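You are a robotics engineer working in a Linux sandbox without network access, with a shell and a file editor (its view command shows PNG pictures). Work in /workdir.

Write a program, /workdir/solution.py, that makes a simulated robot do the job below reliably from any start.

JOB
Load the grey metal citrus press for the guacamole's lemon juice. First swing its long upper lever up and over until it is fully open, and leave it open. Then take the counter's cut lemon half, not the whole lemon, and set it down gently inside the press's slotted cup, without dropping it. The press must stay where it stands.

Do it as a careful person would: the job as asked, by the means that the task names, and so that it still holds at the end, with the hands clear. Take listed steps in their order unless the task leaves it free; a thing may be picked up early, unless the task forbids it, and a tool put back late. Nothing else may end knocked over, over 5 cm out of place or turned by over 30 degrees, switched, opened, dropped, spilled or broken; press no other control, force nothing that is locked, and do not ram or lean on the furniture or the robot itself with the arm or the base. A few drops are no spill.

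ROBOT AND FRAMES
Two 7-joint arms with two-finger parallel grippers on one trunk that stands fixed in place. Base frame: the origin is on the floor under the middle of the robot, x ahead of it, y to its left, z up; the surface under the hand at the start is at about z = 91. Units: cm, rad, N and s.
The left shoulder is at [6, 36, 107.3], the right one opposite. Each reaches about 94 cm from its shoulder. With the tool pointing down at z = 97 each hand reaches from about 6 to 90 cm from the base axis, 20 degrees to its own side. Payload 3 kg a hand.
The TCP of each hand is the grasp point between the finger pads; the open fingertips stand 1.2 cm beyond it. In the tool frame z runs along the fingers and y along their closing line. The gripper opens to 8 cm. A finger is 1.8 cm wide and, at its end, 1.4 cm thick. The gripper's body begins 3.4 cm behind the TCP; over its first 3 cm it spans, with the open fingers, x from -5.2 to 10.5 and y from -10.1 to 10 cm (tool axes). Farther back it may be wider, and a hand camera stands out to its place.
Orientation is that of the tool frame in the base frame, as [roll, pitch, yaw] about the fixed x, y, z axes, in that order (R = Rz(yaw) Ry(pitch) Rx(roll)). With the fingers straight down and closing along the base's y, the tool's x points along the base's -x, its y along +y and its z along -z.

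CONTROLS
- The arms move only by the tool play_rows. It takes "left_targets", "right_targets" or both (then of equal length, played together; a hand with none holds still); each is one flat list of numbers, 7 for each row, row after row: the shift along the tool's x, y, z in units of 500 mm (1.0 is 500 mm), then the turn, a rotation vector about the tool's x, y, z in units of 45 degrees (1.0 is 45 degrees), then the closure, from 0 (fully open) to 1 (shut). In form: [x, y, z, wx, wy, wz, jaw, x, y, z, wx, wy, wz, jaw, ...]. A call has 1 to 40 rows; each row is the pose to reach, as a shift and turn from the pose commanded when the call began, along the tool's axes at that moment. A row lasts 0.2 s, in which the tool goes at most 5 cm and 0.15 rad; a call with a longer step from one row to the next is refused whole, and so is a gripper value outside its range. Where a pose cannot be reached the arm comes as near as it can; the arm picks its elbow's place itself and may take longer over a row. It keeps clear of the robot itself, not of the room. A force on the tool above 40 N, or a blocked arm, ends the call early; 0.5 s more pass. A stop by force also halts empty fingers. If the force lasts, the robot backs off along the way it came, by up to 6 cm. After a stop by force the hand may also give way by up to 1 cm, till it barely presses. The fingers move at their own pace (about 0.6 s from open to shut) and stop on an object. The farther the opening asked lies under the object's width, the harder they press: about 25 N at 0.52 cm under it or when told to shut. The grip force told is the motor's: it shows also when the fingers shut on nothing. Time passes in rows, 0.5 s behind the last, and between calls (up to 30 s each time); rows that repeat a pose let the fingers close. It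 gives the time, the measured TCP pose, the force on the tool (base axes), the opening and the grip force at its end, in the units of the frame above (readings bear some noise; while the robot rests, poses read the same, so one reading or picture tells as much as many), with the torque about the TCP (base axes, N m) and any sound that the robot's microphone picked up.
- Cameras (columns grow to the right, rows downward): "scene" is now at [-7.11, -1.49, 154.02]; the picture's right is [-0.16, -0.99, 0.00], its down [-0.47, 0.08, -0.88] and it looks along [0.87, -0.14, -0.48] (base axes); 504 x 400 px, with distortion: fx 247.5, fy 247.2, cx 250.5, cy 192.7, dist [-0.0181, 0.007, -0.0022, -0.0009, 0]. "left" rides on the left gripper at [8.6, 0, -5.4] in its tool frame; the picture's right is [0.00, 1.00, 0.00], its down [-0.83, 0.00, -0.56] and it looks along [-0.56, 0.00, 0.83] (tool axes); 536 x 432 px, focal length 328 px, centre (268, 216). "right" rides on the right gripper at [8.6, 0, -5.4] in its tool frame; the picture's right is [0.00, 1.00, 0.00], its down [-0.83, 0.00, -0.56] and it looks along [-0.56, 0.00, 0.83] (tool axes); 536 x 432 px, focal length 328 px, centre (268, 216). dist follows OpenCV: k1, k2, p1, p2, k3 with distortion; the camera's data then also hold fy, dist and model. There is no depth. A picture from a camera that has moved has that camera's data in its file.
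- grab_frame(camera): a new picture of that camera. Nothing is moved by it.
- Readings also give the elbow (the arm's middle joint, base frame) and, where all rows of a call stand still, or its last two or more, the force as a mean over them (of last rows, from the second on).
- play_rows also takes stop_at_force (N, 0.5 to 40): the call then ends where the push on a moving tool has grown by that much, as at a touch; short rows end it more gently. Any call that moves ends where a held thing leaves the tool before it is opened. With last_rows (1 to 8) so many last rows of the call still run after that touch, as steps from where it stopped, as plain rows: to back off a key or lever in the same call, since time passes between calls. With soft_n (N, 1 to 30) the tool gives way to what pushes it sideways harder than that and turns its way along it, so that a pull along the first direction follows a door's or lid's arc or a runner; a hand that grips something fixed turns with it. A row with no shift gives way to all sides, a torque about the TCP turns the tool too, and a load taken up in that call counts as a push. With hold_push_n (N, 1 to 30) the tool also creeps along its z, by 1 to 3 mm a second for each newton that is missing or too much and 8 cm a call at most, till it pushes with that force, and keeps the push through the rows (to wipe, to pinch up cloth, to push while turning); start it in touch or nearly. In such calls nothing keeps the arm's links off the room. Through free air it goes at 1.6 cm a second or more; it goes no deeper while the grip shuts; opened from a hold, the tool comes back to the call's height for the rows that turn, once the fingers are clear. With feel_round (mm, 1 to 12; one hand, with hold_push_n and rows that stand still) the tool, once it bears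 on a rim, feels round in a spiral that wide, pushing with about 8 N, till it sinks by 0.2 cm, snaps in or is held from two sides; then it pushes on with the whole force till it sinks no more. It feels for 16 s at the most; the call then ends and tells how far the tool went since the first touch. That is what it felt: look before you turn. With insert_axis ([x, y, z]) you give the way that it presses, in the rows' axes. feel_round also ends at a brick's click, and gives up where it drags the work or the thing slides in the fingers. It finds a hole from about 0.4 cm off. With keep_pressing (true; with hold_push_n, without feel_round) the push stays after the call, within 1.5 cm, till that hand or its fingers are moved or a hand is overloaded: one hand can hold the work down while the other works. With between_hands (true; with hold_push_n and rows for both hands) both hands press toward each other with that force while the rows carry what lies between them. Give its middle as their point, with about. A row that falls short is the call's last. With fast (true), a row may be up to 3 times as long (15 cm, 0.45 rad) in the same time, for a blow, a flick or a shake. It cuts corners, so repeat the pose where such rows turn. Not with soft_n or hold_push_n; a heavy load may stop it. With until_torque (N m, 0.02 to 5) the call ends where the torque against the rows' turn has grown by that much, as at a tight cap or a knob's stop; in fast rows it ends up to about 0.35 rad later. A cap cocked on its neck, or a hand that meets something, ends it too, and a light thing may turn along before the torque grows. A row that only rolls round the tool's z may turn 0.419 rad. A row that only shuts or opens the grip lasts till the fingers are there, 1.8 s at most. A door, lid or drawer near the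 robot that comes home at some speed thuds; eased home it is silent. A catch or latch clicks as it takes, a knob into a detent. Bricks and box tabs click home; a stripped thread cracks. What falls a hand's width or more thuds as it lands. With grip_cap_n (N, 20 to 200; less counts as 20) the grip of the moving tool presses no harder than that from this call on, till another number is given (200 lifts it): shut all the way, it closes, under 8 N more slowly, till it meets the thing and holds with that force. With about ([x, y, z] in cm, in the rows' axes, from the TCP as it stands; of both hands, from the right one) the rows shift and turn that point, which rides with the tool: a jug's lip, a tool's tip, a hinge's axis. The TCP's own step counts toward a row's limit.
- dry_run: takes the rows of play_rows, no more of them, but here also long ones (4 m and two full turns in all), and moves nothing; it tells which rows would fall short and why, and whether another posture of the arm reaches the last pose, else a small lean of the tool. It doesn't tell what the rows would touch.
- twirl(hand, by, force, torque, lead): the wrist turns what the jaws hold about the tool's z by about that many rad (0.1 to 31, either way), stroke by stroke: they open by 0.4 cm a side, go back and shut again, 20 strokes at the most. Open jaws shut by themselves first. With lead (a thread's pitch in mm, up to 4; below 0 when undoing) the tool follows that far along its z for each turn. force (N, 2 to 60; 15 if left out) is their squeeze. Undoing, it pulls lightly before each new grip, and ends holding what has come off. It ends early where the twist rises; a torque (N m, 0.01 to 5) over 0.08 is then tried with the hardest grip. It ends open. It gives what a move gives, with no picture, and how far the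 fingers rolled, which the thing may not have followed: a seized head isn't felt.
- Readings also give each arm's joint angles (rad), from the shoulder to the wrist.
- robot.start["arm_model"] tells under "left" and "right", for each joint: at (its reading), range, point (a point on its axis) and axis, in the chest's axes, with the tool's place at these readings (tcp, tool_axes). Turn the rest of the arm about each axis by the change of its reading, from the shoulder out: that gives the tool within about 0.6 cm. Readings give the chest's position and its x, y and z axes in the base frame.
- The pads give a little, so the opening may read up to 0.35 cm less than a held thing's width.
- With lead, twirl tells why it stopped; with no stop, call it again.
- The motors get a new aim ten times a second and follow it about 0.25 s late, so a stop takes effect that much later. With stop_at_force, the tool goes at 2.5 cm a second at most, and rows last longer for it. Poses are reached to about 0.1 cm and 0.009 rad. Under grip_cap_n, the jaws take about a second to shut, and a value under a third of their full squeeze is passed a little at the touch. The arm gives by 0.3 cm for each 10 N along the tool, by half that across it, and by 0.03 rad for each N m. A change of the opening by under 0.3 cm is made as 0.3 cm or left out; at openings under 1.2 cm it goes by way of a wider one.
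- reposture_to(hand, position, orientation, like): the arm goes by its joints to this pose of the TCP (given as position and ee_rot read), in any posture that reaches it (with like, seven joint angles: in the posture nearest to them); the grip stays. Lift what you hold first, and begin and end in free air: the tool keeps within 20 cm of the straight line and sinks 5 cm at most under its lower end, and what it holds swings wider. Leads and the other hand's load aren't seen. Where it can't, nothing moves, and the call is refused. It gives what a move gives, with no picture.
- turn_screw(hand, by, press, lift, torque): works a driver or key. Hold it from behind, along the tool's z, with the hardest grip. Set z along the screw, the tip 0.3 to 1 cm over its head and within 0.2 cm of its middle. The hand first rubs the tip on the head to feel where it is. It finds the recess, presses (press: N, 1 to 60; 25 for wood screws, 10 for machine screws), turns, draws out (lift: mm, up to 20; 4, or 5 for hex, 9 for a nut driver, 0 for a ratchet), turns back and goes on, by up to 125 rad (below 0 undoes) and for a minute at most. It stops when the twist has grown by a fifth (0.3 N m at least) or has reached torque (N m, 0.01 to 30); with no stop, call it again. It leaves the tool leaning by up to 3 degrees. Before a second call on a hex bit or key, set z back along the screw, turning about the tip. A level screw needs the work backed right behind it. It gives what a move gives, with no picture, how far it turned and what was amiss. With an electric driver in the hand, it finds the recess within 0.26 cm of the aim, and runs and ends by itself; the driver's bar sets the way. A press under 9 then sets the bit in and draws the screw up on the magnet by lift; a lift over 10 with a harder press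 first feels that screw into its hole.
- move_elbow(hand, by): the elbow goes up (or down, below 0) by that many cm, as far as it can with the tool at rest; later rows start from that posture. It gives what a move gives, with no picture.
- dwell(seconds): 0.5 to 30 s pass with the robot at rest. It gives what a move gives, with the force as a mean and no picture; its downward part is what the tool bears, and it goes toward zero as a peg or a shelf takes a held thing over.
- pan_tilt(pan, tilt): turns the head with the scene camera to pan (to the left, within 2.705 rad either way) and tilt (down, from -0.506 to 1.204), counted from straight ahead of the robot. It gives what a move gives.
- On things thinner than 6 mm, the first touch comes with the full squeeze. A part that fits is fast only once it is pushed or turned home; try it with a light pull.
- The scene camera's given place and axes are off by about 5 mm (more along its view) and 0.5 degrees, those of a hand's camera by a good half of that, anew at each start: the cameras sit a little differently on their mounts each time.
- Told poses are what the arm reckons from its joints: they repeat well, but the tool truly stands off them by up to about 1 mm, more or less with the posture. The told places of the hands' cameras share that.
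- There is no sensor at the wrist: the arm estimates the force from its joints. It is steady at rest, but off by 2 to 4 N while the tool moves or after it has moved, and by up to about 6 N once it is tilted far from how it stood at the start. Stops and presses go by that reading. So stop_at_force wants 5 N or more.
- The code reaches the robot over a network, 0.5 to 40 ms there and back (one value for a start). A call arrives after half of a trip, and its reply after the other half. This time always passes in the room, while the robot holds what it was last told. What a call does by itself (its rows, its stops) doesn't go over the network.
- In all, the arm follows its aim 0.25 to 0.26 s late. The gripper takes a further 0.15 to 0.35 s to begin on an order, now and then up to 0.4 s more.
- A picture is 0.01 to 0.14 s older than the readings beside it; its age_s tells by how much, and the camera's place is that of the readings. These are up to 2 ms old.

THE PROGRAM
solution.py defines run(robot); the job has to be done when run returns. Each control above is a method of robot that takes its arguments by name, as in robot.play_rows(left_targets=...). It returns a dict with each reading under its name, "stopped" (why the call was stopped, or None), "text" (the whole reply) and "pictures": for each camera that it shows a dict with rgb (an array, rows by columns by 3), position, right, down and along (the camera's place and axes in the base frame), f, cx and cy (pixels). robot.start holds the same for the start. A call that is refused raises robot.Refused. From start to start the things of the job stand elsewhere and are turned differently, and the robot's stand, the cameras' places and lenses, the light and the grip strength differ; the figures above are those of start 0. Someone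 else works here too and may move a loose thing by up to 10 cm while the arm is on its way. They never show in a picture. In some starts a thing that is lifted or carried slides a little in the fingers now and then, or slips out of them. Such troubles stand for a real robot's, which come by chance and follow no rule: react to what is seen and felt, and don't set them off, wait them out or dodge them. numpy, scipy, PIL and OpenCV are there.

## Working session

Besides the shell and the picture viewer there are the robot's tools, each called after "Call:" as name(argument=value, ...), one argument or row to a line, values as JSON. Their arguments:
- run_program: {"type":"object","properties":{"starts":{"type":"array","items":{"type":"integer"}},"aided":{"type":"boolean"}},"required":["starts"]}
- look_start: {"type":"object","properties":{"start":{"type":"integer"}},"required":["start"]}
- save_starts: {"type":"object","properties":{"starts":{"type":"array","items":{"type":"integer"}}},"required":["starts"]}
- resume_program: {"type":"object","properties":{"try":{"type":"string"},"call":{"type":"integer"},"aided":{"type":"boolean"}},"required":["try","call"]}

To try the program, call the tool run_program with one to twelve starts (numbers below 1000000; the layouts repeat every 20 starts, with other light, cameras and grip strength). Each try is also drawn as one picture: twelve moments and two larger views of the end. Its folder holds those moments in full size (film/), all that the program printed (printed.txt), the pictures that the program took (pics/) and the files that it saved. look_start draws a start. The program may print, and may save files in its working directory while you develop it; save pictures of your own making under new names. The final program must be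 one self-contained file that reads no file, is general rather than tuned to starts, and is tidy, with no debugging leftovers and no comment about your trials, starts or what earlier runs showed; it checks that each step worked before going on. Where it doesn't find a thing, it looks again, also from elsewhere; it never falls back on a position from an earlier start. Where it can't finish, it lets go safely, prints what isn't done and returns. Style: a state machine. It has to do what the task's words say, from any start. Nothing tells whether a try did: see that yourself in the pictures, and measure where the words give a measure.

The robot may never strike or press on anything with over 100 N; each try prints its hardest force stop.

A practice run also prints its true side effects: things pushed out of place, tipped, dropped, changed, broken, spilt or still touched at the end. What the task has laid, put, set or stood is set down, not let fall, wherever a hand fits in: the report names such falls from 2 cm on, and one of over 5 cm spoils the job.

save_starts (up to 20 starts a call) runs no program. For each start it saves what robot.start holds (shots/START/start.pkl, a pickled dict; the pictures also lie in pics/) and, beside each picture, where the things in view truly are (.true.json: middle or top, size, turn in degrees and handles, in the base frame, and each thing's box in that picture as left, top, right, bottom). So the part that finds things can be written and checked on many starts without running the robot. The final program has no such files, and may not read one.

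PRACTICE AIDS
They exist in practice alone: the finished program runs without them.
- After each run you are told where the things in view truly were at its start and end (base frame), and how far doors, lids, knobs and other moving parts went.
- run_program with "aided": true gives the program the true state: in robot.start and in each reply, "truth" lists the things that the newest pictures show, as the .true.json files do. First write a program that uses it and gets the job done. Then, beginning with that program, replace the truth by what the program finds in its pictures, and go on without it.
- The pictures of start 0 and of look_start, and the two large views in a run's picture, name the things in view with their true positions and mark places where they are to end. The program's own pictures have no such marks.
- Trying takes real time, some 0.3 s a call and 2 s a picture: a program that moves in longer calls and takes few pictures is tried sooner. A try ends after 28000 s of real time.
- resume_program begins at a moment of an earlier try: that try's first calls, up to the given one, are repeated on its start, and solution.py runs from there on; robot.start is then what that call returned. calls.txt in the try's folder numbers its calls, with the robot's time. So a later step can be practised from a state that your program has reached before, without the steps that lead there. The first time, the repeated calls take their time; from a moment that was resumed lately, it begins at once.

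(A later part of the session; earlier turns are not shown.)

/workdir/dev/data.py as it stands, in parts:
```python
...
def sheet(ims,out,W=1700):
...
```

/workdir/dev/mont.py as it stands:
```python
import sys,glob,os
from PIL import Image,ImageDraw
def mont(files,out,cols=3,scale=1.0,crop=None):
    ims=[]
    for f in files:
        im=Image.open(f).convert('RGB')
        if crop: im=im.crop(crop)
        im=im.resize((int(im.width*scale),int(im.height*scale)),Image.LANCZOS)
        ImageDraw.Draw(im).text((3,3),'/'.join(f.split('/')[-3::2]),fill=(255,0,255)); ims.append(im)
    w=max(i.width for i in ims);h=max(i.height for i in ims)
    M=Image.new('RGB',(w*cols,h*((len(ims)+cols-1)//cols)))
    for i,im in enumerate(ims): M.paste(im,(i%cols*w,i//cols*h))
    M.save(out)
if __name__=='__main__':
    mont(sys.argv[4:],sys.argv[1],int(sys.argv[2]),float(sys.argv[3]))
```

Call:
run_program(
  starts=[7018,7035,7049,7072,7083,7100,7121,7144,7166,7197],
)

```text
start 7018: the program ran to its end; ended at 165 s after 79 calls; force stops 0; side effects: none; picture: runs/022_start7018/film.png
truly, at the start (base frame, cm): citrus press lever middle [82.4, -1.6, 99.4], turned to 143.0 degrees (shut 143.0, open 0.0); lemon half middle [67.2, -5.3, 92.6]; citrus press cup top [81.3, -3.7, 93.6], turned -117.0 degrees; pepper mill head middle [30.0, -50.0, 105.3], turned to 0.0 degrees (shut 0.0, open 360.0); potato masher middle [58.0, 32.0, 94.0], turned 95.0 degrees; peeled avocado half middle [67.4, -26.4, 92.9]; tomato piece middle [74.0, -29.0, 96.0]; green chilli piece middle [73.3, -28.6, 95.4]; peeled avocado half middle [71.9, -23.5, 95.0]; tomato piece middle [73.3, -30.1, 95.4]; green chilli piece middle [74.6, -30.7, 96.0]; tomato piece middle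 [73.7, -27.6, 95.4]; tomato piece middle [75.6, -29.8, 96.3]; tomato piece middle [76.0, -31.3, 96.5]; tomato piece middle [74.5, -26.2, 95.5]; tomato piece middle [75.4, -27.7, 95.8]
truly, at the end (base frame, cm): citrus press lever middle [78.3, -9.5, 104.0], turned to -0.0 degrees (shut 143.0, open 0.0); lemon half middle [81.3, -4.8, 96.8]; citrus press cup top [81.3, -3.7, 93.6], turned -118.0 degrees; pepper mill head middle [30.0, -50.0, 105.3], turned to 0.0 degrees (shut 0.0, open 360.0); potato masher middle [58.0, 32.0, 94.0], turned 95.0 degrees; slotted strainer middle [82.3, -2.3, 96.2], turned -118.0 degrees; citrus press middle [84.2, 1.8, 96.0], turned -118.0 degrees; peeled avocado half middle [70.8, -19.7, 92.9]
truly, parts that move: citrus press lever turns from 143 (shut) to 0 (open) degrees: 143 at the start, -0 to 143 on the way, -0 at the end; pepper mill head turns from 0 (shut) to 360 (open) degrees: 0 at the start, 0 to 0 on the way, 0 at the end

start 7035: the program ran to its end; ended at 112 s after 54 calls; force stops 0; side effects: none; picture: runs/022_start7035/film.png
truly, at the start (base frame, cm): citrus press lever middle [82.4, -1.5, 99.4], turned to 143.0 degrees (shut 143.0, open 0.0); lemon half middle [69.9, -7.7, 92.6]
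truly, at the end (base frame, cm): citrus press lever middle [78.2, -9.5, 104.0], turned to -0.0 degrees (shut 143.0, open 0.0); lemon half middle [80.2, -4.3, 96.5]; citrus press cup top [81.4, -3.7, 93.6], turned -119.0 degrees; pepper mill head middle [30.0, -50.0, 105.3], turned to 0.0 degrees (shut 0.0, open 360.0); potato masher middle [58.0, 32.0, 94.0], turned 95.0 degrees; slotted strainer middle [82.4, -2.3, 96.2], turned -119.0 degrees; citrus press middle [84.4, 1.8, 96.0], turned -119.0 degrees; peeled avocado half middle [70.8, -19.7, 92.9]
truly, parts that move: citrus press lever turns from 143 (shut) to 0 (open) degrees: 143 at the start, -0 to 143 on the way, -0 at the end; pepper mill head turns from 0 (shut) to 360 (open) degrees: 0 at the start, 0 to 0 on the way, 0 at the end

start 7049: the program ran to its end; ended at 120 s after 55 calls; force stops 0; side effects: none; picture: runs/022_start7049/film.png
truly, at the start (base frame, cm): citrus press lever middle [82.4, -6.6, 99.4], turned to 143.0 degrees (shut 143.0, open 0.0); lemon half middle [63.2, -7.8, 92.6]
truly, at the end (base frame, cm): citrus press lever middle [78.2, -14.5, 104.0], turned to -0.0 degrees (shut 143.0, open 0.0); lemon half middle [81.0, -8.7, 95.9]; citrus press cup top [81.4, -8.7, 93.6], turned -118.0 degrees; potato masher middle [58.0, 27.0, 94.0], turned 95.0 degrees; pepper mill head middle [30.0, -55.0, 105.3], turned to 0.0 degrees (shut 0.0, open 360.0); fork middle [66.5, 26.0, 92.1], turned 88.0 degrees; slotted strainer middle [82.3, -7.3, 96.2], turned -118.0 degrees; citrus press middle [84.3, -3.2, 96.0], turned -118.0 degrees
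truly, parts that move: citrus press lever turns from 143 (shut) to 0 (open) degrees: 143 at the start, -0 to 143 on the way, -0 at the end; pepper mill head turns from 0 (shut) to 360 (open) degrees: 0 at the start, 0 to 0 on the way, 0 at the end

start 7072: the program ran to its end; ended at 119 s after 55 calls; force stops 0; side effects: none; picture: runs/022_start7072/film.png
truly, at the start (base frame, cm): citrus press lever middle [82.4, -1.5, 99.4], turned to 143.0 degrees (shut 143.0, open 0.0); lemon half middle [76.9, 18.6, 92.6]; potato masher middle [58.0, 32.0, 94.0], turned 95.0 degrees
truly, at the end (base frame, cm): citrus press lever middle [78.2, -9.5, 104.0], turned to -0.0 degrees (shut 143.0, open 0.0); lemon half middle [81.8, -5.0, 96.6]; citrus press cup top [81.4, -3.7, 93.6], turned -118.0 degrees; pepper mill head middle [30.0, -50.0, 105.3], turned to 0.0 degrees (shut 0.0, open 360.0); potato masher middle [58.0, 32.0, 94.0], turned 95.0 degrees; slotted strainer middle [82.3, -2.3, 96.2], turned -118.0 degrees; citrus press middle [84.3, 1.8, 96.0], turned -118.0 degrees; peeled avocado half middle [70.8, -19.7, 92.9]
truly, parts that move: citrus press lever turns from 143 (shut) to 0 (open) degrees: 143 at the start, -0 to 143 on the way, -0 at the end; pepper mill head turns from 0 (shut) to 360 (open) degrees: 0 at the start, 0 to 0 on the way, 0 at the end

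start 7083: the program ran to its end; ended at 108 s after 53 calls; force stops 0; side effects: none; picture: runs/022_start7083/film.png
truly, at the start (base frame, cm): citrus press lever middle [82.4, 3.4, 99.4], turned to 143.0 degrees (shut 143.0, open 0.0); lemon half middle [46.8, 25.6, 92.6]; peeled avocado half middle [71.9, -18.5, 95.0]; tomato piece middle [74.0, -24.0, 96.0]; green chilli piece middle [73.3, -23.6, 95.4]; green chilli piece middle [74.6, -25.7, 96.0]; tomato piece middle [73.7, -22.6, 95.4]; tomato piece middle [73.3, -25.1, 95.4]; tomato piece middle [75.6, -24.8, 96.3]; tomato piece middle [74.5, -21.2, 95.5]; peeled avocado half middle [67.4, -21.4, 92.9]; tomato piece middle [75.4, -22.7, 95.8]; tomato piece middle [76.0, -26.3, 96.5]; tomato piece middle [76.6, -23.4, 96.2]; tomato piece middle [77.4, -25.2, 96.4]; avocado chunk middle [71.7, -22.9, 93.7]
truly, at the end (base frame, cm): citrus press lever middle [78.2, -4.5, 104.0], turned to -0.0 degrees (shut 143.0, open 0.0); lemon half middle [80.7, 0.7, 96.7]; citrus press cup top [81.4, 1.3, 93.6], turned -118.0 degrees; pepper mill head middle [30.0, -45.0, 105.3], turned to 0.0 degrees (shut 0.0, open 360.0); slotted strainer middle [82.3, 2.7, 96.2], turned -118.0 degrees; peeled avocado half middle [70.8, -14.7, 92.9]; potato masher middle [58.0, 37.0, 94.0], turned 95.0 degrees; citrus press middle [84.3, 6.8, 96.0], turned -118.0 degrees; peeled avocado half middle [71.9, -18.5, 95.0]; peeled avocado half middle [67.4, -21.4, 92.9]; tomato piece middle [76.9, -17.7, 95.3]
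truly, parts that move: citrus press lever turns from 143 (shut) to 0 (open) degrees: 143 at the start, -0 to 143 on the way, -0 at the end; pepper mill head turns from 0 (shut) to 360 (open) degrees: 0 at the start, 0 to 0 on the way, 0 at the end

start 7100: the program ran to its end; ended at 108 s after 52 calls; force stops 0; side effects: none; picture: runs/022_start7100/film.png
truly, at the start (base frame, cm): citrus press lever middle [82.4, -1.5, 99.4], turned to 143.0 degrees (shut 143.0, open 0.0); lemon half middle [57.8, 3.7, 92.6]
truly, at the end (base frame, cm): citrus press lever middle [78.2, -9.5, 104.0], turned to -0.0 degrees (shut 143.0, open 0.0); lemon half middle [80.3, -4.2, 96.2]; citrus press cup top [81.4, -3.7, 93.6], turned -118.0 degrees; pepper mill head middle [30.0, -50.0, 105.3], turned to 0.0 degrees (shut 0.0, open 360.0); potato masher middle [58.0, 32.0, 94.0], turned 95.0 degrees; slotted strainer middle [82.3, -2.3, 96.2], turned -118.0 degrees; citrus press middle [84.3, 1.8, 96.0], turned -118.0 degrees; peeled avocado half middle [70.8, -19.7, 92.9]
truly, parts that move: citrus press lever turns from 143 (shut) to 0 (open) degrees: 143 at the start, -0 to 143 on the way, -0 at the end; pepper mill head turns from 0 (shut) to 360 (open) degrees: 0 at the start, 0 to 0 on the way, 0 at the end

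start 7121: the program ran to its end; ended at 113 s after 54 calls; force stops 0; side effects: none; picture: runs/022_start7121/film.png
truly, at the start (base frame, cm): citrus press lever middle [82.4, -1.5, 99.4], turned to 143.0 degrees (shut 143.0, open 0.0); lemon half middle [69.1, 4.9, 92.6]; potato masher middle [58.0, 32.0, 94.0], turned 95.0 degrees
truly, at the end (base frame, cm): citrus press lever middle [78.2, -9.5, 104.0], turned to -0.0 degrees (shut 143.0, open 0.0); lemon half middle [80.9, -3.5, 96.0]; citrus press cup top [81.4, -3.7, 93.6], turned -118.0 degrees; pepper mill head middle [30.0, -50.0, 105.3], turned to 0.0 degrees (shut 0.0, open 360.0); potato masher middle [58.0, 32.0, 94.0], turned 95.0 degrees; slotted strainer middle [82.3, -2.3, 96.2], turned -118.0 degrees; citrus press middle [84.3, 1.8, 96.0], turned -118.0 degrees; peeled avocado half middle [70.8, -19.7, 92.9]
truly, parts that move: citrus press lever turns from 143 (shut) to 0 (open) degrees: 143 at the start, -0 to 143 on the way, -0 at the end; pepper mill head turns from 0 (shut) to 360 (open) degrees: 0 at the start, 0 to 0 on the way, 0 at the end

start 7144: the program ran to its end; ended at 107 s after 52 calls; force stops 0; side effects: none; picture: runs/022_start7144/film.png
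truly, at the start (base frame, cm): citrus press lever middle [82.4, -1.5, 99.4], turned to 143.0 degrees (shut 143.0, open 0.0); lemon half middle [69.1, 11.8, 92.6]; peeled avocado half middle [71.9, -23.5, 95.0]; peeled avocado half middle [67.4, -26.4, 92.9]; peeled avocado half middle [70.8, -19.7, 92.9]; green chilli piece middle [73.3, -28.6, 95.4]; tomato piece middle [73.7, -27.6, 95.4]; tomato piece middle [74.0, -29.0, 96.0]; tomato piece middle [74.5, -26.2, 95.5]; tomato piece middle [73.3, -30.1, 95.4]; avocado chunk middle [71.7, -27.8, 93.7]; tomato piece middle [75.4, -27.7, 95.8]; green chilli piece middle [74.6, -30.7, 96.0]; tomato piece middle [75.6, -29.8, 96.3]; tomato piece middle [76.0, -24.9, 95.1]; tomato piece middle [76.9, -22.7, 95.3]
truly, at the end (base frame, cm): citrus press lever middle [78.2, -9.5, 104.0], turned to -0.0 degrees (shut 143.0, open 0.0); lemon half middle [80.2, -4.1, 96.2]; citrus press cup top [81.4, -3.7, 93.6], turned -118.0 degrees; pepper mill head middle [30.0, -50.0, 105.3], turned to 0.0 degrees (shut 0.0, open 360.0); potato masher middle [58.0, 32.0, 94.0], turned 95.0 degrees; slotted strainer middle [82.3, -2.3, 96.2], turned -118.0 degrees; citrus press middle [84.3, 1.8, 96.0], turned -118.0 degrees; peeled avocado half middle [70.8, -19.7, 92.9]
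truly, parts that move: citrus press lever turns from 143 (shut) to 0 (open) degrees: 143 at the start, -0 to 143 on the way, -0 at the end; pepper mill head turns from 0 (shut) to 360 (open) degrees: 0 at the start, 0 to 0 on the way, 0 at the end

start 7166: the program ran to its end; ended at 115 s after 54 calls; force stops 0; side effects: none; picture: runs/022_start7166/film.png
truly, at the start (base frame, cm): citrus press lever middle [82.4, -1.5, 99.4], turned to 143.0 degrees (shut 143.0, open 0.0); lemon half middle [52.6, 1.5, 92.6]; potato masher middle [58.0, 32.0, 94.0], turned 95.0 degrees; peeled avocado half middle [71.9, -23.5, 95.0]; peeled avocado half middle [67.4, -26.4, 92.9]; peeled avocado half middle [70.8, -19.7, 92.9]; fork middle [66.5, 31.0, 92.1], turned 88.0 degrees; green chilli piece middle [73.3, -28.6, 95.4]; tomato piece middle [74.5, -26.2, 95.5]; tomato piece middle [73.7, -27.6, 95.4]; tomato piece middle [74.0, -29.0, 96.0]; avocado chunk middle [71.7, -27.8, 93.7]; tomato piece middle [73.3, -30.1, 95.4]; tomato piece middle [75.4, -27.7, 95.8]; tomato piece middle [76.9, -22.7, 95.3]; tomato piece middle [76.0, -24.9, 95.1]
truly, at the end (base frame, cm): citrus press lever middle [78.2, -9.5, 104.0], turned to -0.0 degrees (shut 143.0, open 0.0); lemon half middle [81.0, -4.6, 96.5]; citrus press cup top [81.4, -3.7, 93.6], turned -119.0 degrees; pepper mill head middle [30.0, -50.0, 105.3], turned to 0.0 degrees (shut 0.0, open 360.0); potato masher middle [58.0, 32.0, 94.0], turned 95.0 degrees; slotted strainer middle [82.3, -2.3, 96.2], turned -118.0 degrees; citrus press middle [84.3, 1.8, 96.0], turned -119.0 degrees; peeled avocado half middle [70.8, -19.7, 92.9]
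truly, parts that move: citrus press lever turns from 143 (shut) to 0 (open) degrees: 143 at the start, -0 to 143 on the way, -0 at the end; pepper mill head turns from 0 (shut) to 360 (open) degrees: 0 at the start, 0 to 0 on the way, 0 at the end

start 7197: the program ran to its end; ended at 114 s after 54 calls; force stops 0; side effects: none; picture: runs/022_start7197/film.png
truly, at the start (base frame, cm): citrus press lever middle [82.4, -6.6, 99.4], turned to 143.0 degrees (shut 143.0, open 0.0); lemon half middle [67.7, 3.9, 92.6]; potato masher middle [58.0, 27.0, 94.0], turned 95.0 degrees; fork middle [66.5, 26.0, 92.1], turned 88.0 degrees
truly, at the end (base frame, cm): citrus press lever middle [78.2, -14.5, 104.0], turned to -0.0 degrees (shut 143.0, open 0.0); lemon half middle [80.4, -9.2, 96.6]; citrus press cup top [81.4, -8.7, 93.6], turned -118.0 degrees; potato masher middle [58.0, 27.0, 94.0], turned 95.0 degrees; pepper mill head middle [30.0, -55.0, 105.3], turned to 0.0 degrees (shut 0.0, open 360.0); fork middle [66.5, 26.0, 92.1], turned 88.0 degrees; slotted strainer middle [82.3, -7.3, 96.2], turned -118.0 degrees; citrus press middle [84.3, -3.2, 96.0], turned -118.0 degrees
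truly, parts that move: citrus press lever turns from 143 (shut) to 0 (open) degrees: 143 at the start, -0 to 143 on the way, -0 at the end; pepper mill head turns from 0 (shut) to 360 (open) degrees: 0 at the start, 0 to 0 on the way, 0 at the end
```

```bash
cd /workdir; for d in runs/022_*; do echo -n "$d: "; cat $d/printed.txt | head -3; echo; done | grep -v '^$'; cat dev/t23.py; cd dev; python3 t23.py '../runs/022_*'
```

```text
runs/022_start7018: 
runs/022_start7035: 
runs/022_start7049: 
runs/022_start7072: 
runs/022_start7083: 
runs/022_start7100: 
runs/022_start7121: 
runs/022_start7144: 
runs/022_start7166: 
runs/022_start7197: 
from data import *
S=lib('abcdef'); ims=[]
for d in sorted(glob.glob(sys.argv[1])):
    for l in shots(d)[-2:]:
        m=S.Mount(); m.error=np.array(l['mount']); p=S.Picture(raw(l['file']),m,l['gap'])
        c=p.project(S.place(S.press_frame(l['press']),[3,0,7])).astype(int)
        im=(255*(p.rgb/255)**.75).astype(np.uint8)[max(0,c[1]-85):c[1]+85,c[0]-85:c[0]+85,::-1]
        ims.append(cv2.resize(im,None,fx=1.6,fy=1.6,interpolation=cv2.INTER_CUBIC))
sheet(ims,'/tmp/a.png',1650)Traceback (most recent call last):
  File "/workdir/dev/t23.py", line 4, in <module>
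    for l in shots(d)[-2:]:
             ~~~~~^^^
  File "/workdir/dev/data.py", line 11, in shots
    log=json.load(open(d+'/log.json')); fs=sorted(glob.glob(d+'/pics/*.png'))[3:]
                  ~~~~^^^^^^^^^^^^^^^
FileNotFoundError: [Errno 2] No such file or directory: '../runs/022_start7018/log.json'
```

View /tmp/a.png

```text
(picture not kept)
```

View /workdir/runs/022_start7018/film.png

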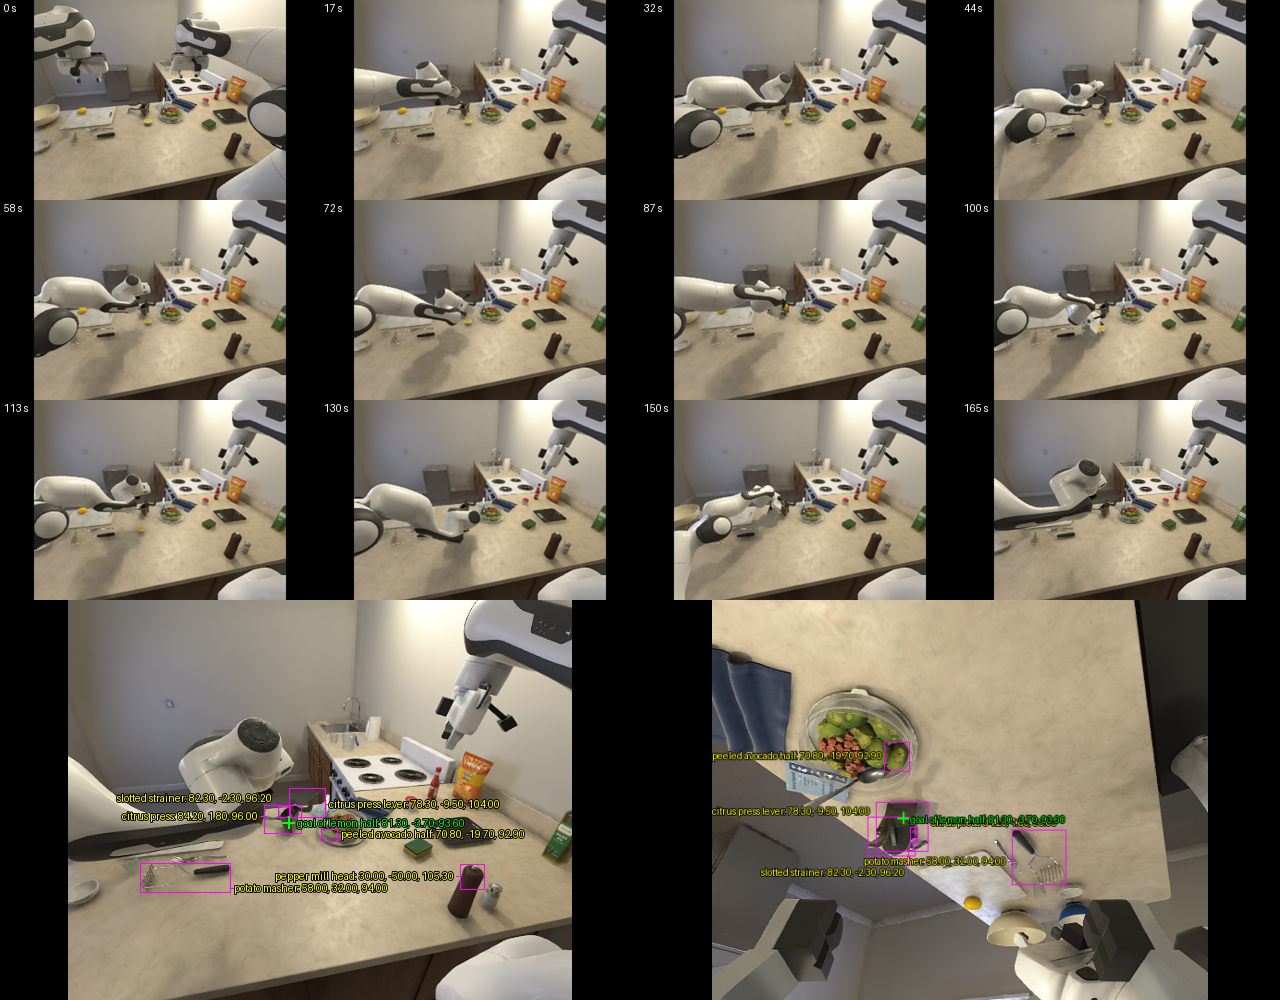

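```bash
cd /workdir/dev; cat > t50.py <<'E'
from data import *
ims=[]
for d in sorted(glob.glob(sys.argv[1])):
    f=sorted(glob.glob(d+'/pics/*_left.png'))[-2]; im=cv2.imread(f)
    im=(255*(im/255.)**.75).astype(np.uint8)[110:330,190:410]; im=cv2.resize(im,None,fx=1.45,fy=1.45,interpolation=cv2.INTER_CUBIC)
    cv2.putText(im,d.split('start')[1],(4,18),0,.6,(255,0,255),2); ims.append(im)
sheet(ims,'/tmp/b.png',1650)
E
python3 t50.py '../runs/022_*'
```

```text
(no output)
```

View /tmp/b.png

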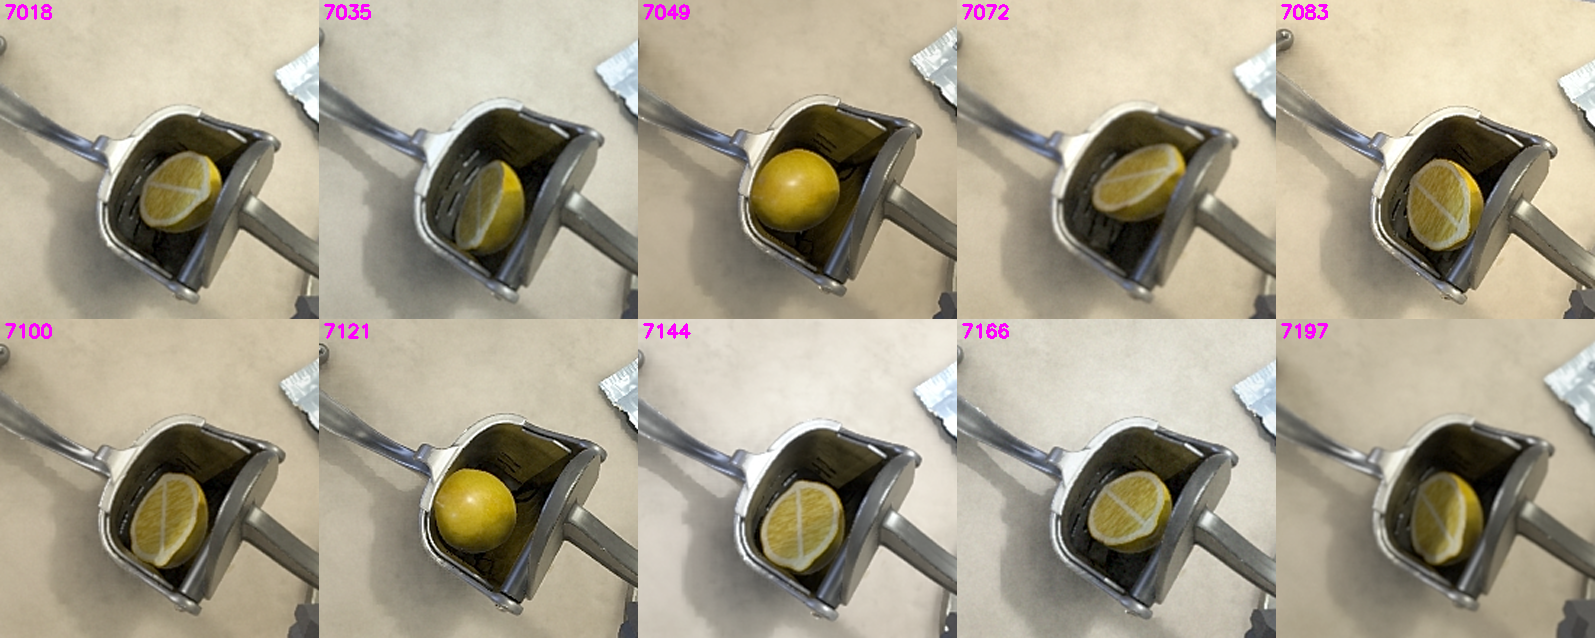

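Call:
run_program(
  starts=[91002,91025,91047,91068,91090,91111,91133,91154,91176,91199],
)

```text
start 91002: the program ran to its end; ended at 106 s after 52 calls; force stops 0; side effects: none; picture: runs/023_start91002/film.png
truly, at the start (base frame, cm): citrus press lever middle [82.4, -1.5, 99.4], turned to 143.0 degrees (shut 143.0, open 0.0); lemon half middle [69.5, 10.2, 92.6]
truly, at the end (base frame, cm): citrus press lever middle [78.3, -9.5, 104.0], turned to -0.0 degrees (shut 143.0, open 0.0); lemon half middle [80.2, -4.2, 96.5]; citrus press cup top [81.3, -3.7, 93.6], turned -118.0 degrees; pepper mill head middle [30.0, -50.0, 105.3], turned to 0.0 degrees (shut 0.0, open 360.0); potato masher middle [58.0, 32.0, 94.0], turned 95.0 degrees; slotted strainer middle [82.3, -2.3, 96.2], turned -118.0 degrees; citrus press middle [84.2, 1.8, 96.0], turned -118.0 degrees; peeled avocado half middle [70.8, -19.7, 92.9]
truly, parts that move: citrus press lever turns from 143 (shut) to 0 (open) degrees: 143 at the start, -0 to 143 on the way, -0 at the end; pepper mill head turns from 0 (shut) to 360 (open) degrees: 0 at the start, 0 to 0 on the way, 0 at the end

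start 91025: the program ran to its end; ended at 106 s after 52 calls; force stops 0; side effects: none; picture: runs/023_start91025/film.png
truly, at the start (base frame, cm): citrus press lever middle [82.4, -6.6, 99.4], turned to 143.0 degrees (shut 143.0, open 0.0); lemon half middle [55.0, 6.5, 92.6]; pepper mill head middle [30.0, -55.0, 105.3], turned to 0.0 degrees (shut 0.0, open 360.0); potato masher middle [58.0, 27.0, 94.0], turned 95.0 degrees
truly, at the end (base frame, cm): citrus press lever middle [78.2, -14.5, 104.0], turned to -0.0 degrees (shut 143.0, open 0.0); lemon half middle [81.7, -10.0, 96.7]; citrus press cup top [81.4, -8.7, 93.6], turned -119.0 degrees; potato masher middle [58.0, 27.0, 94.0], turned 95.0 degrees; pepper mill head middle [30.0, -55.0, 105.3], turned to 0.0 degrees (shut 0.0, open 360.0); fork middle [66.5, 26.0, 92.1], turned 88.0 degrees; slotted strainer middle [82.3, -7.3, 96.2], turned -119.0 degrees; citrus press middle [84.4, -3.3, 96.0], turned -119.0 degrees
truly, parts that move: citrus press lever turns from 143 (shut) to 0 (open) degrees: 143 at the start, -0 to 143 on the way, -0 at the end; pepper mill head turns from 0 (shut) to 360 (open) degrees: 0 at the start, 0 to 0 on the way, 0 at the end

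start 91047: the program ran to its end; ended at 108 s after 52 calls; force stops 0; side effects: none; picture: runs/023_start91047/film.png
truly, at the start (base frame, cm): citrus press lever middle [82.4, -1.6, 99.4], turned to 143.0 degrees (shut 143.0, open 0.0); lemon half middle [58.4, 13.6, 92.6]; peeled avocado half middle [71.9, -23.5, 95.0]; peeled avocado half middle [67.4, -26.4, 92.9]; peeled avocado half middle [70.8, -19.7, 92.9]
truly, at the end (base frame, cm): citrus press lever middle [78.3, -9.6, 104.0], turned to -0.0 degrees (shut 143.0, open 0.0); lemon half middle [80.4, -4.2, 96.6]; citrus press cup top [81.3, -3.7, 93.6], turned -117.0 degrees; pepper mill head middle [30.0, -50.0, 105.3], turned to 0.0 degrees (shut 0.0, open 360.0); potato masher middle [58.0, 32.0, 94.0], turned 95.0 degrees; slotted strainer middle [82.2, -2.3, 96.2], turned -117.0 degrees; citrus press middle [84.1, 1.9, 96.0], turned -117.0 degrees; peeled avocado half middle [70.8, -19.7, 92.9]
truly, parts that move: citrus press lever turns from 143 (shut) to 0 (open) degrees: 143 at the start, -0 to 143 on the way, -0 at the end; pepper mill head turns from 0 (shut) to 360 (open) degrees: 0 at the start, 0 to 0 on the way, 0 at the end

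start 91068: the program ran to its end; ended at 109 s after 53 calls; force stops 0; side effects: none; picture: runs/023_start91068/film.png
truly, at the start (base frame, cm): citrus press lever middle [82.4, 3.5, 99.4], turned to 143.0 degrees (shut 143.0, open 0.0); lemon half middle [56.6, 18.3, 92.6]; pepper mill head middle [30.0, -45.0, 105.3], turned to 0.0 degrees (shut 0.0, open 360.0); potato masher middle [58.0, 37.0, 94.0], turned 95.0 degrees
truly, at the end (base frame, cm): citrus press lever middle [78.2, -4.5, 104.0], turned to -0.0 degrees (shut 143.0, open 0.0); lemon half middle [81.0, 0.4, 96.7]; citrus press cup top [81.3, 1.3, 93.6], turned -118.0 degrees; pepper mill head middle [30.0, -45.0, 105.3], turned to 0.0 degrees (shut 0.0, open 360.0); slotted strainer middle [82.3, 2.7, 96.2], turned -118.0 degrees; peeled avocado half middle [70.8, -14.7, 92.9]; potato masher middle [58.0, 37.0, 94.0], turned 95.0 degrees; citrus press middle [84.3, 6.8, 96.0], turned -118.0 degrees; peeled avocado half middle [71.9, -18.5, 95.0]; peeled avocado half middle [67.4, -21.4, 92.9]; tomato piece middle [76.9, -17.7, 95.3]
truly, parts that move: citrus press lever turns from 143 (shut) to 0 (open) degrees: 143 at the start, -0 to 143 on the way, -0 at the end; pepper mill head turns from 0 (shut) to 360 (open) degrees: 0 at the start, 0 to 0 on the way, 0 at the end

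start 91090: the program ran to its end; ended at 105 s after 52 calls; force stops 0; side effects: none; picture: runs/023_start91090/film.png
truly, at the start (base frame, cm): citrus press lever middle [82.4, -1.5, 99.4], turned to 143.0 degrees (shut 143.0, open 0.0); lemon half middle [63.6, -4.8, 92.6]; potato masher middle [58.0, 32.0, 94.0], turned 95.0 degrees; peeled avocado half middle [67.4, -26.4, 92.9]; pepper mill head middle [30.0, -50.0, 105.3], turned to 0.0 degrees (shut 0.0, open 360.0); peeled avocado half middle [71.9, -23.5, 95.0]
truly, at the end (base frame, cm): citrus press lever middle [78.2, -9.5, 104.0], turned to -0.0 degrees (shut 143.0, open 0.0); lemon half middle [80.6, -4.4, 96.6]; citrus press cup top [81.3, -3.7, 93.6], turned -118.0 degrees; pepper mill head middle [30.0, -50.0, 105.3], turned to 0.0 degrees (shut 0.0, open 360.0); potato masher middle [58.0, 32.0, 94.0], turned 95.0 degrees; slotted strainer middle [82.3, -2.3, 96.2], turned -118.0 degrees; citrus press middle [84.2, 1.8, 96.0], turned -118.0 degrees; peeled avocado half middle [70.8, -19.7, 92.9]
truly, parts that move: citrus press lever turns from 143 (shut) to 0 (open) degrees: 143 at the start, -0 to 143 on the way, -0 at the end; pepper mill head turns from 0 (shut) to 360 (open) degrees: 0 at the start, 0 to 0 on the way, 0 at the end

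start 91111: the program ran to its end; ended at 108 s after 53 calls; force stops 0; side effects: none; picture: runs/023_start91111/film.png
truly, at the start (base frame, cm): citrus press lever middle [82.4, -6.6, 99.4], turned to 143.0 degrees (shut 143.0, open 0.0); lemon half middle [62.2, -7.9, 92.6]; citrus press cup top [81.3, -8.7, 93.6], turned -117.0 degrees; potato masher middle [58.0, 27.0, 94.0], turned 95.0 degrees; peeled avocado half middle [71.9, -28.5, 95.0]; peeled avocado half middle [67.4, -31.4, 92.9]; green chilli piece middle [73.3, -33.6, 95.4]; tomato piece middle [74.0, -34.0, 96.0]; tomato piece middle [73.3, -35.1, 95.4]; tomato piece middle [73.7, -32.6, 95.4]; green chilli piece middle [74.6, -35.7, 96.0]; tomato piece middle [74.5, -31.2, 95.5]; tomato piece middle [75.6, -34.8, 96.3]; tomato piece middle [75.4, -32.7, 95.8]; avocado chunk middle [71.7, -32.9, 93.7]; tomato piece middle [76.0, -36.3, 96.5]
truly, at the end (base frame, cm): citrus press lever middle [78.3, -14.6, 104.0], turned to -0.0 degrees (shut 143.0, open 0.0); lemon half middle [80.9, -9.7, 96.6]; citrus press cup top [81.3, -8.7, 93.6], turned -117.0 degrees; potato masher middle [58.0, 27.0, 94.0], turned 95.0 degrees; pepper mill head middle [30.0, -55.0, 105.3], turned to 0.0 degrees (shut 0.0, open 360.0); fork middle [66.5, 26.0, 92.1], turned 88.0 degrees; slotted strainer middle [82.2, -7.3, 96.2], turned -117.0 degrees; citrus press middle [84.1, -3.2, 96.0], turned -117.0 degrees
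truly, parts that move: citrus press lever turns from 143 (shut) to 0 (open) degrees: 143 at the start, -0 to 143 on the way, -0 at the end; pepper mill head turns from 0 (shut) to 360 (open) degrees: 0 at the start, 0 to 0 on the way, 0 at the end

start 91133: the program ran to its end; ended at 108 s after 53 calls; force stops 0; side effects: none; picture: runs/023_start91133/film.png
truly, at the start (base frame, cm): citrus press lever middle [82.4, -1.5, 99.4], turned to 143.0 degrees (shut 143.0, open 0.0); lemon half middle [68.3, 4.3, 92.6]; potato masher middle [58.0, 32.0, 94.0], turned 95.0 degrees; fork middle [66.5, 31.0, 92.1], turned 88.0 degrees
truly, at the end (base frame, cm): citrus press lever middle [78.2, -9.5, 104.0], turned to -0.0 degrees (shut 143.0, open 0.0); lemon half middle [80.3, -4.2, 96.5]; citrus press cup top [81.4, -3.7, 93.6], turned -118.0 degrees; pepper mill head middle [30.0, -50.0, 105.3], turned to 0.0 degrees (shut 0.0, open 360.0); potato masher middle [58.0, 32.0, 94.0], turned 95.0 degrees; slotted strainer middle [82.3, -2.3, 96.2], turned -118.0 degrees; citrus press middle [84.3, 1.8, 96.0], turned -118.0 degrees; peeled avocado half middle [70.8, -19.7, 92.9]
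truly, parts that move: citrus press lever turns from 143 (shut) to 0 (open) degrees: 143 at the start, -0 to 143 on the way, -0 at the end; pepper mill head turns from 0 (shut) to 360 (open) degrees: 0 at the start, 0 to 0 on the way, 0 at the end

start 91154: the program ran to its end; ended at 108 s after 53 calls; force stops 0; side effects: none; picture: runs/023_start91154/film.png
truly, at the start (base frame, cm): citrus press lever middle [82.4, -1.6, 99.4], turned to 143.0 degrees (shut 143.0, open 0.0); lemon half middle [54.7, 8.2, 92.6]; potato masher middle [58.0, 32.0, 94.0], turned 95.0 degrees; fork middle [66.5, 31.0, 92.1], turned 88.0 degrees
truly, at the end (base frame, cm): citrus press lever middle [78.2, -9.5, 104.0], turned to -0.0 degrees (shut 143.0, open 0.0); lemon half middle [80.7, -4.4, 96.5]; citrus press cup top [81.3, -3.7, 93.6], turned -119.0 degrees; pepper mill head middle [30.0, -50.0, 105.3], turned to 0.0 degrees (shut 0.0, open 360.0); potato masher middle [58.0, 32.0, 94.0], turned 95.0 degrees; slotted strainer middle [82.3, -2.3, 96.2], turned -118.0 degrees; citrus press middle [84.3, 1.8, 96.0], turned -119.0 degrees; peeled avocado half middle [70.8, -19.7, 92.9]
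truly, parts that move: citrus press lever turns from 143 (shut) to 0 (open) degrees: 143 at the start, -0 to 143 on the way, -0 at the end; pepper mill head turns from 0 (shut) to 360 (open) degrees: 0 at the start, 0 to 0 on the way, 0 at the end

start 91176: the program ran to its end; ended at 114 s after 54 calls; force stops 0; side effects: none; picture: runs/023_start91176/film.png
truly, at the start (base frame, cm): citrus press lever middle [82.4, -1.5, 99.4], turned to 143.0 degrees (shut 143.0, open 0.0); lemon half middle [57.5, -2.5, 92.6]
truly, at the end (base frame, cm): citrus press lever middle [78.2, -9.5, 104.0], turned to -0.0 degrees (shut 143.0, open 0.0); lemon half middle [81.0, -4.6, 96.6]; citrus press cup top [81.4, -3.7, 93.6], turned -118.0 degrees; pepper mill head middle [30.0, -50.0, 105.3], turned to 0.0 degrees (shut 0.0, open 360.0); potato masher middle [58.0, 32.0, 94.0], turned 95.0 degrees; slotted strainer middle [82.3, -2.3, 96.2], turned -118.0 degrees; citrus press middle [84.3, 1.8, 96.0], turned -118.0 degrees; peeled avocado half middle [70.8, -19.7, 92.9]
truly, parts that move: citrus press lever turns from 143 (shut) to 0 (open) degrees: 143 at the start, -0 to 143 on the way, -0 at the end; pepper mill head turns from 0 (shut) to 360 (open) degrees: 0 at the start, 0 to 0 on the way, 0 at the end

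start 91199: the program ran to its end; ended at 109 s after 53 calls; force stops 0; side effects: none; picture: runs/023_start91199/film.png
truly, at the start (base frame, cm): citrus press lever middle [82.4, 3.5, 99.4], turned to 143.0 degrees (shut 143.0, open 0.0); lemon half middle [65.7, 0.4, 92.6]; potato masher middle [58.0, 37.0, 94.0], turned 95.0 degrees
truly, at the end (base frame, cm): citrus press lever middle [78.2, -4.5, 104.0], turned to -0.0 degrees (shut 143.0, open 0.0); lemon half middle [80.2, 0.9, 96.4]; citrus press cup top [81.4, 1.3, 93.6], turned -119.0 degrees; pepper mill head middle [30.0, -45.0, 105.3], turned to 0.0 degrees (shut 0.0, open 360.0); slotted strainer middle [82.3, 2.7, 96.2], turned -119.0 degrees; peeled avocado half middle [70.8, -14.7, 92.9]; potato masher middle [58.0, 37.0, 94.0], turned 95.0 degrees; citrus press middle [84.4, 6.8, 96.0], turned -119.0 degrees; peeled avocado half middle [71.9, -18.5, 95.0]; peeled avocado half middle [67.4, -21.4, 92.9]; tomato piece middle [76.9, -17.7, 95.3]
truly, parts that move: citrus press lever turns from 143 (shut) to 0 (open) degrees: 143 at the start, -0 to 143 on the way, -0 at the end; pepper mill head turns from 0 (shut) to 360 (open) degrees: 0 at the start, 0 to 0 on the way, 0 at the end
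```

```bash
cd /workdir; cat runs/023_*/printed.txt; cd dev; python3 t50.py '../runs/023_*'; cmp ../solution.py solution_v3.py && echo same
```

```text
same
```

View /tmp/b.png

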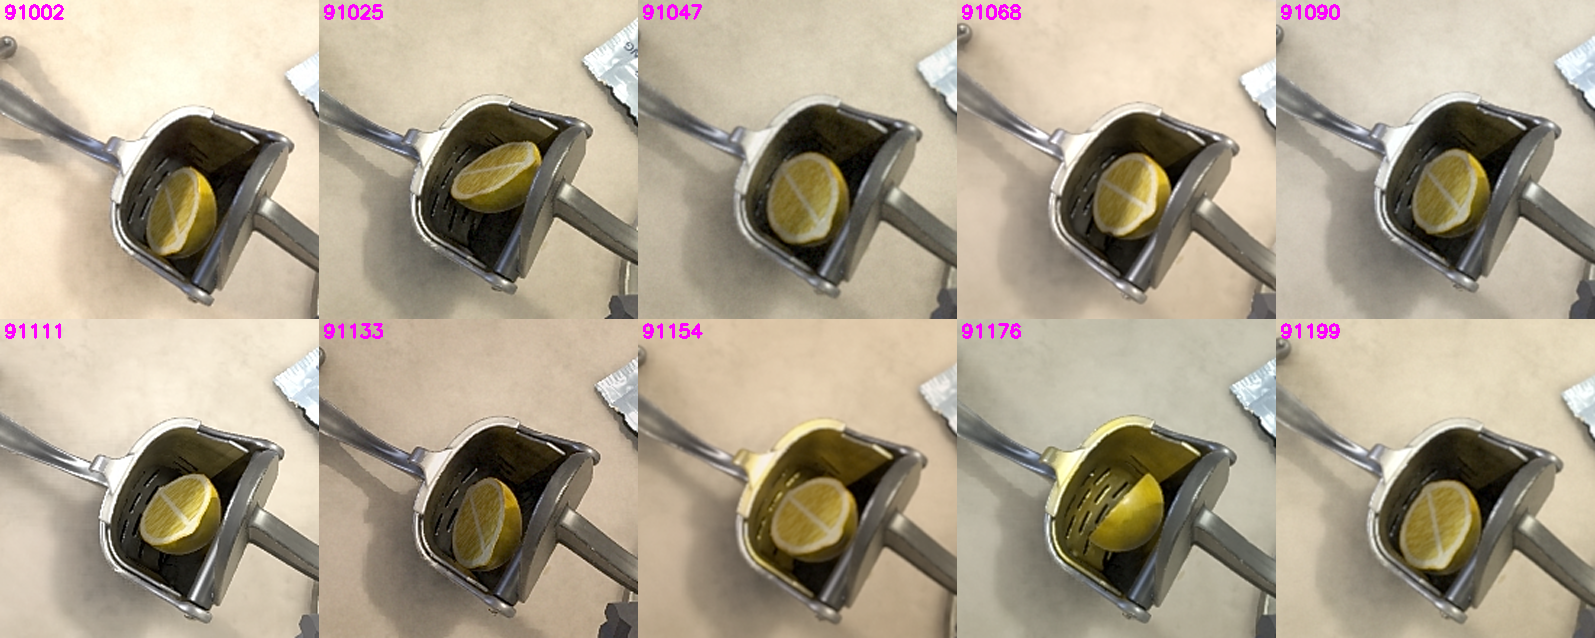

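```bash
cd /workdir; for s in 91154 91176 91133; do echo == $s; tail -15 runs/023_start$s/calls.txt | cut -c1-80 | tr '\n' ';'; echo; done; cd dev; python3 - <<'E'
import glob
from mont import mont
fs=[]
for s in (91154,91176,91133):
    p=sorted(glob.glob(f'../runs/023_start{s}/pics/*_left.png')); fs+=p[-4:-1]
mont(fs,'/tmp/c.png',3,0.85)
E
```

```text
== 91154
39 79.8 s grab_frame;40 84.8 s play_rows;41 86.4 s play_rows;42 86.4 s grab_frame;43 88.4 s play_rows;44 90.1 s play_rows;45 90.1 s grab_frame;46 93.4 s play_rows;47 95.2 s play_rows;48 98.4 s play_rows;49 103.0 s play_rows;50 103.0 s grab_frame;51 105.8 s play_rows;52 105.8 s grab_frame;53 108.0 s play_rows;
== 91176
40 85.4 s grab_frame;41 90.2 s play_rows;42 92.5 s play_rows;43 92.6 s grab_frame;44 94.5 s play_rows;45 96.2 s play_rows;46 96.2 s grab_frame;47 99.6 s play_rows;48 101.5 s play_rows;49 104.6 s play_rows;50 109.3 s play_rows;51 109.4 s grab_frame;52 112.1 s play_rows;53 112.2 s grab_frame;54 114.2 s play_rows;
== 91133
39 80.5 s grab_frame;40 85.3 s play_rows;41 86.5 s play_rows;42 86.5 s grab_frame;43 88.5 s play_rows;44 90.2 s play_rows;45 90.2 s grab_frame;46 93.5 s play_rows;47 95.5 s play_rows;48 98.6 s play_rows;49 103.2 s play_rows;50 103.2 s grab_frame;51 106.0 s play_rows;52 106.0 s grab_frame;53 108.2 s play_rows;
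```

View /tmp/c.png

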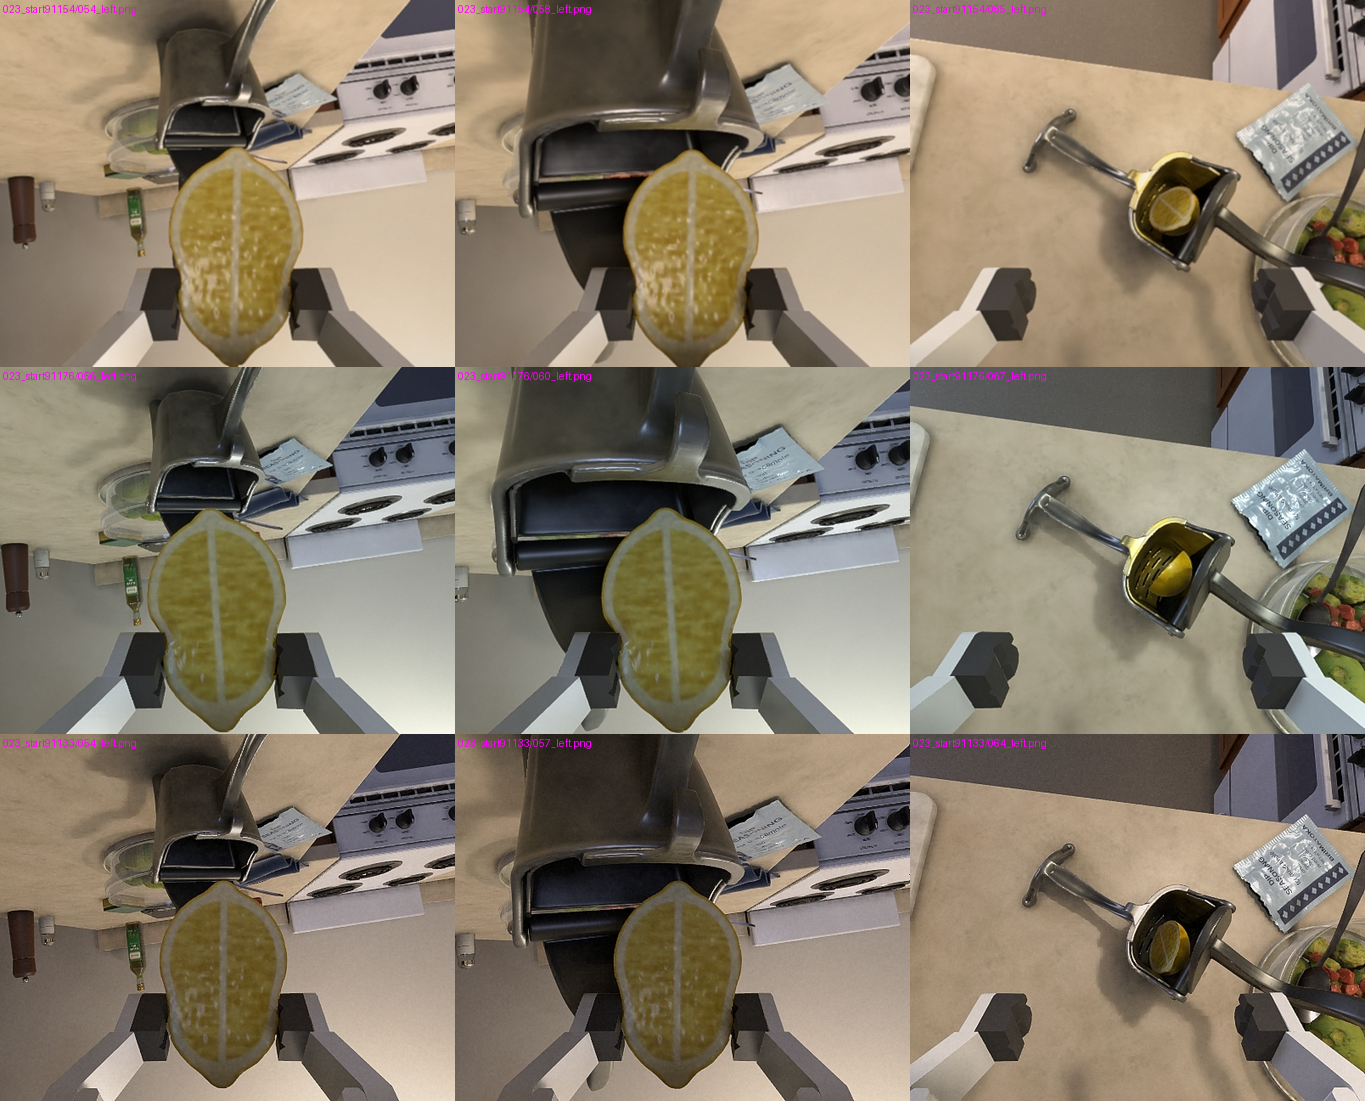

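```bash
cd /workdir; cmp solution.py runs/023_start91199/solution.py && echo "identical to the tested file"; grep -nE 'DEV|truth|pickle|json|open\(|imread|imwrite|INJECT' solution.py; grep -nE '^import|^from|print\(' solution.py; grep -nE '#' solution.py | grep -v -- '----' | cut -c1-130
```

```text
identical to the tested file
7:import math
8:from collections import Counter, namedtuple
10:import cv2
11:import numpy as np
12:from scipy.spatial.transform import Rotation
817:            print("Not done: %s (%s)." % (undone, trouble))
827:            print("The hand could not be moved clear (%s)." % refusal)
222:# A grip: the hand's heading from the lemon's long axis and its slant (degrees), how far behind the
223:# lemon's middle the pads sit, and the gap of the open jaws.
455:# A part is a row of cross-sections, each a few balls (u, v, z, radius) on the side v > 0. The other
456:# side mirrors them; a solid part also fills the room between the sides.
585:# The two halves of the pulp, parted by the pale pith; and the whole outside.
730:# The open hand as boxes (middle, half sizes) in the tool frame: body, wrist, plug, camera and fingers.
```

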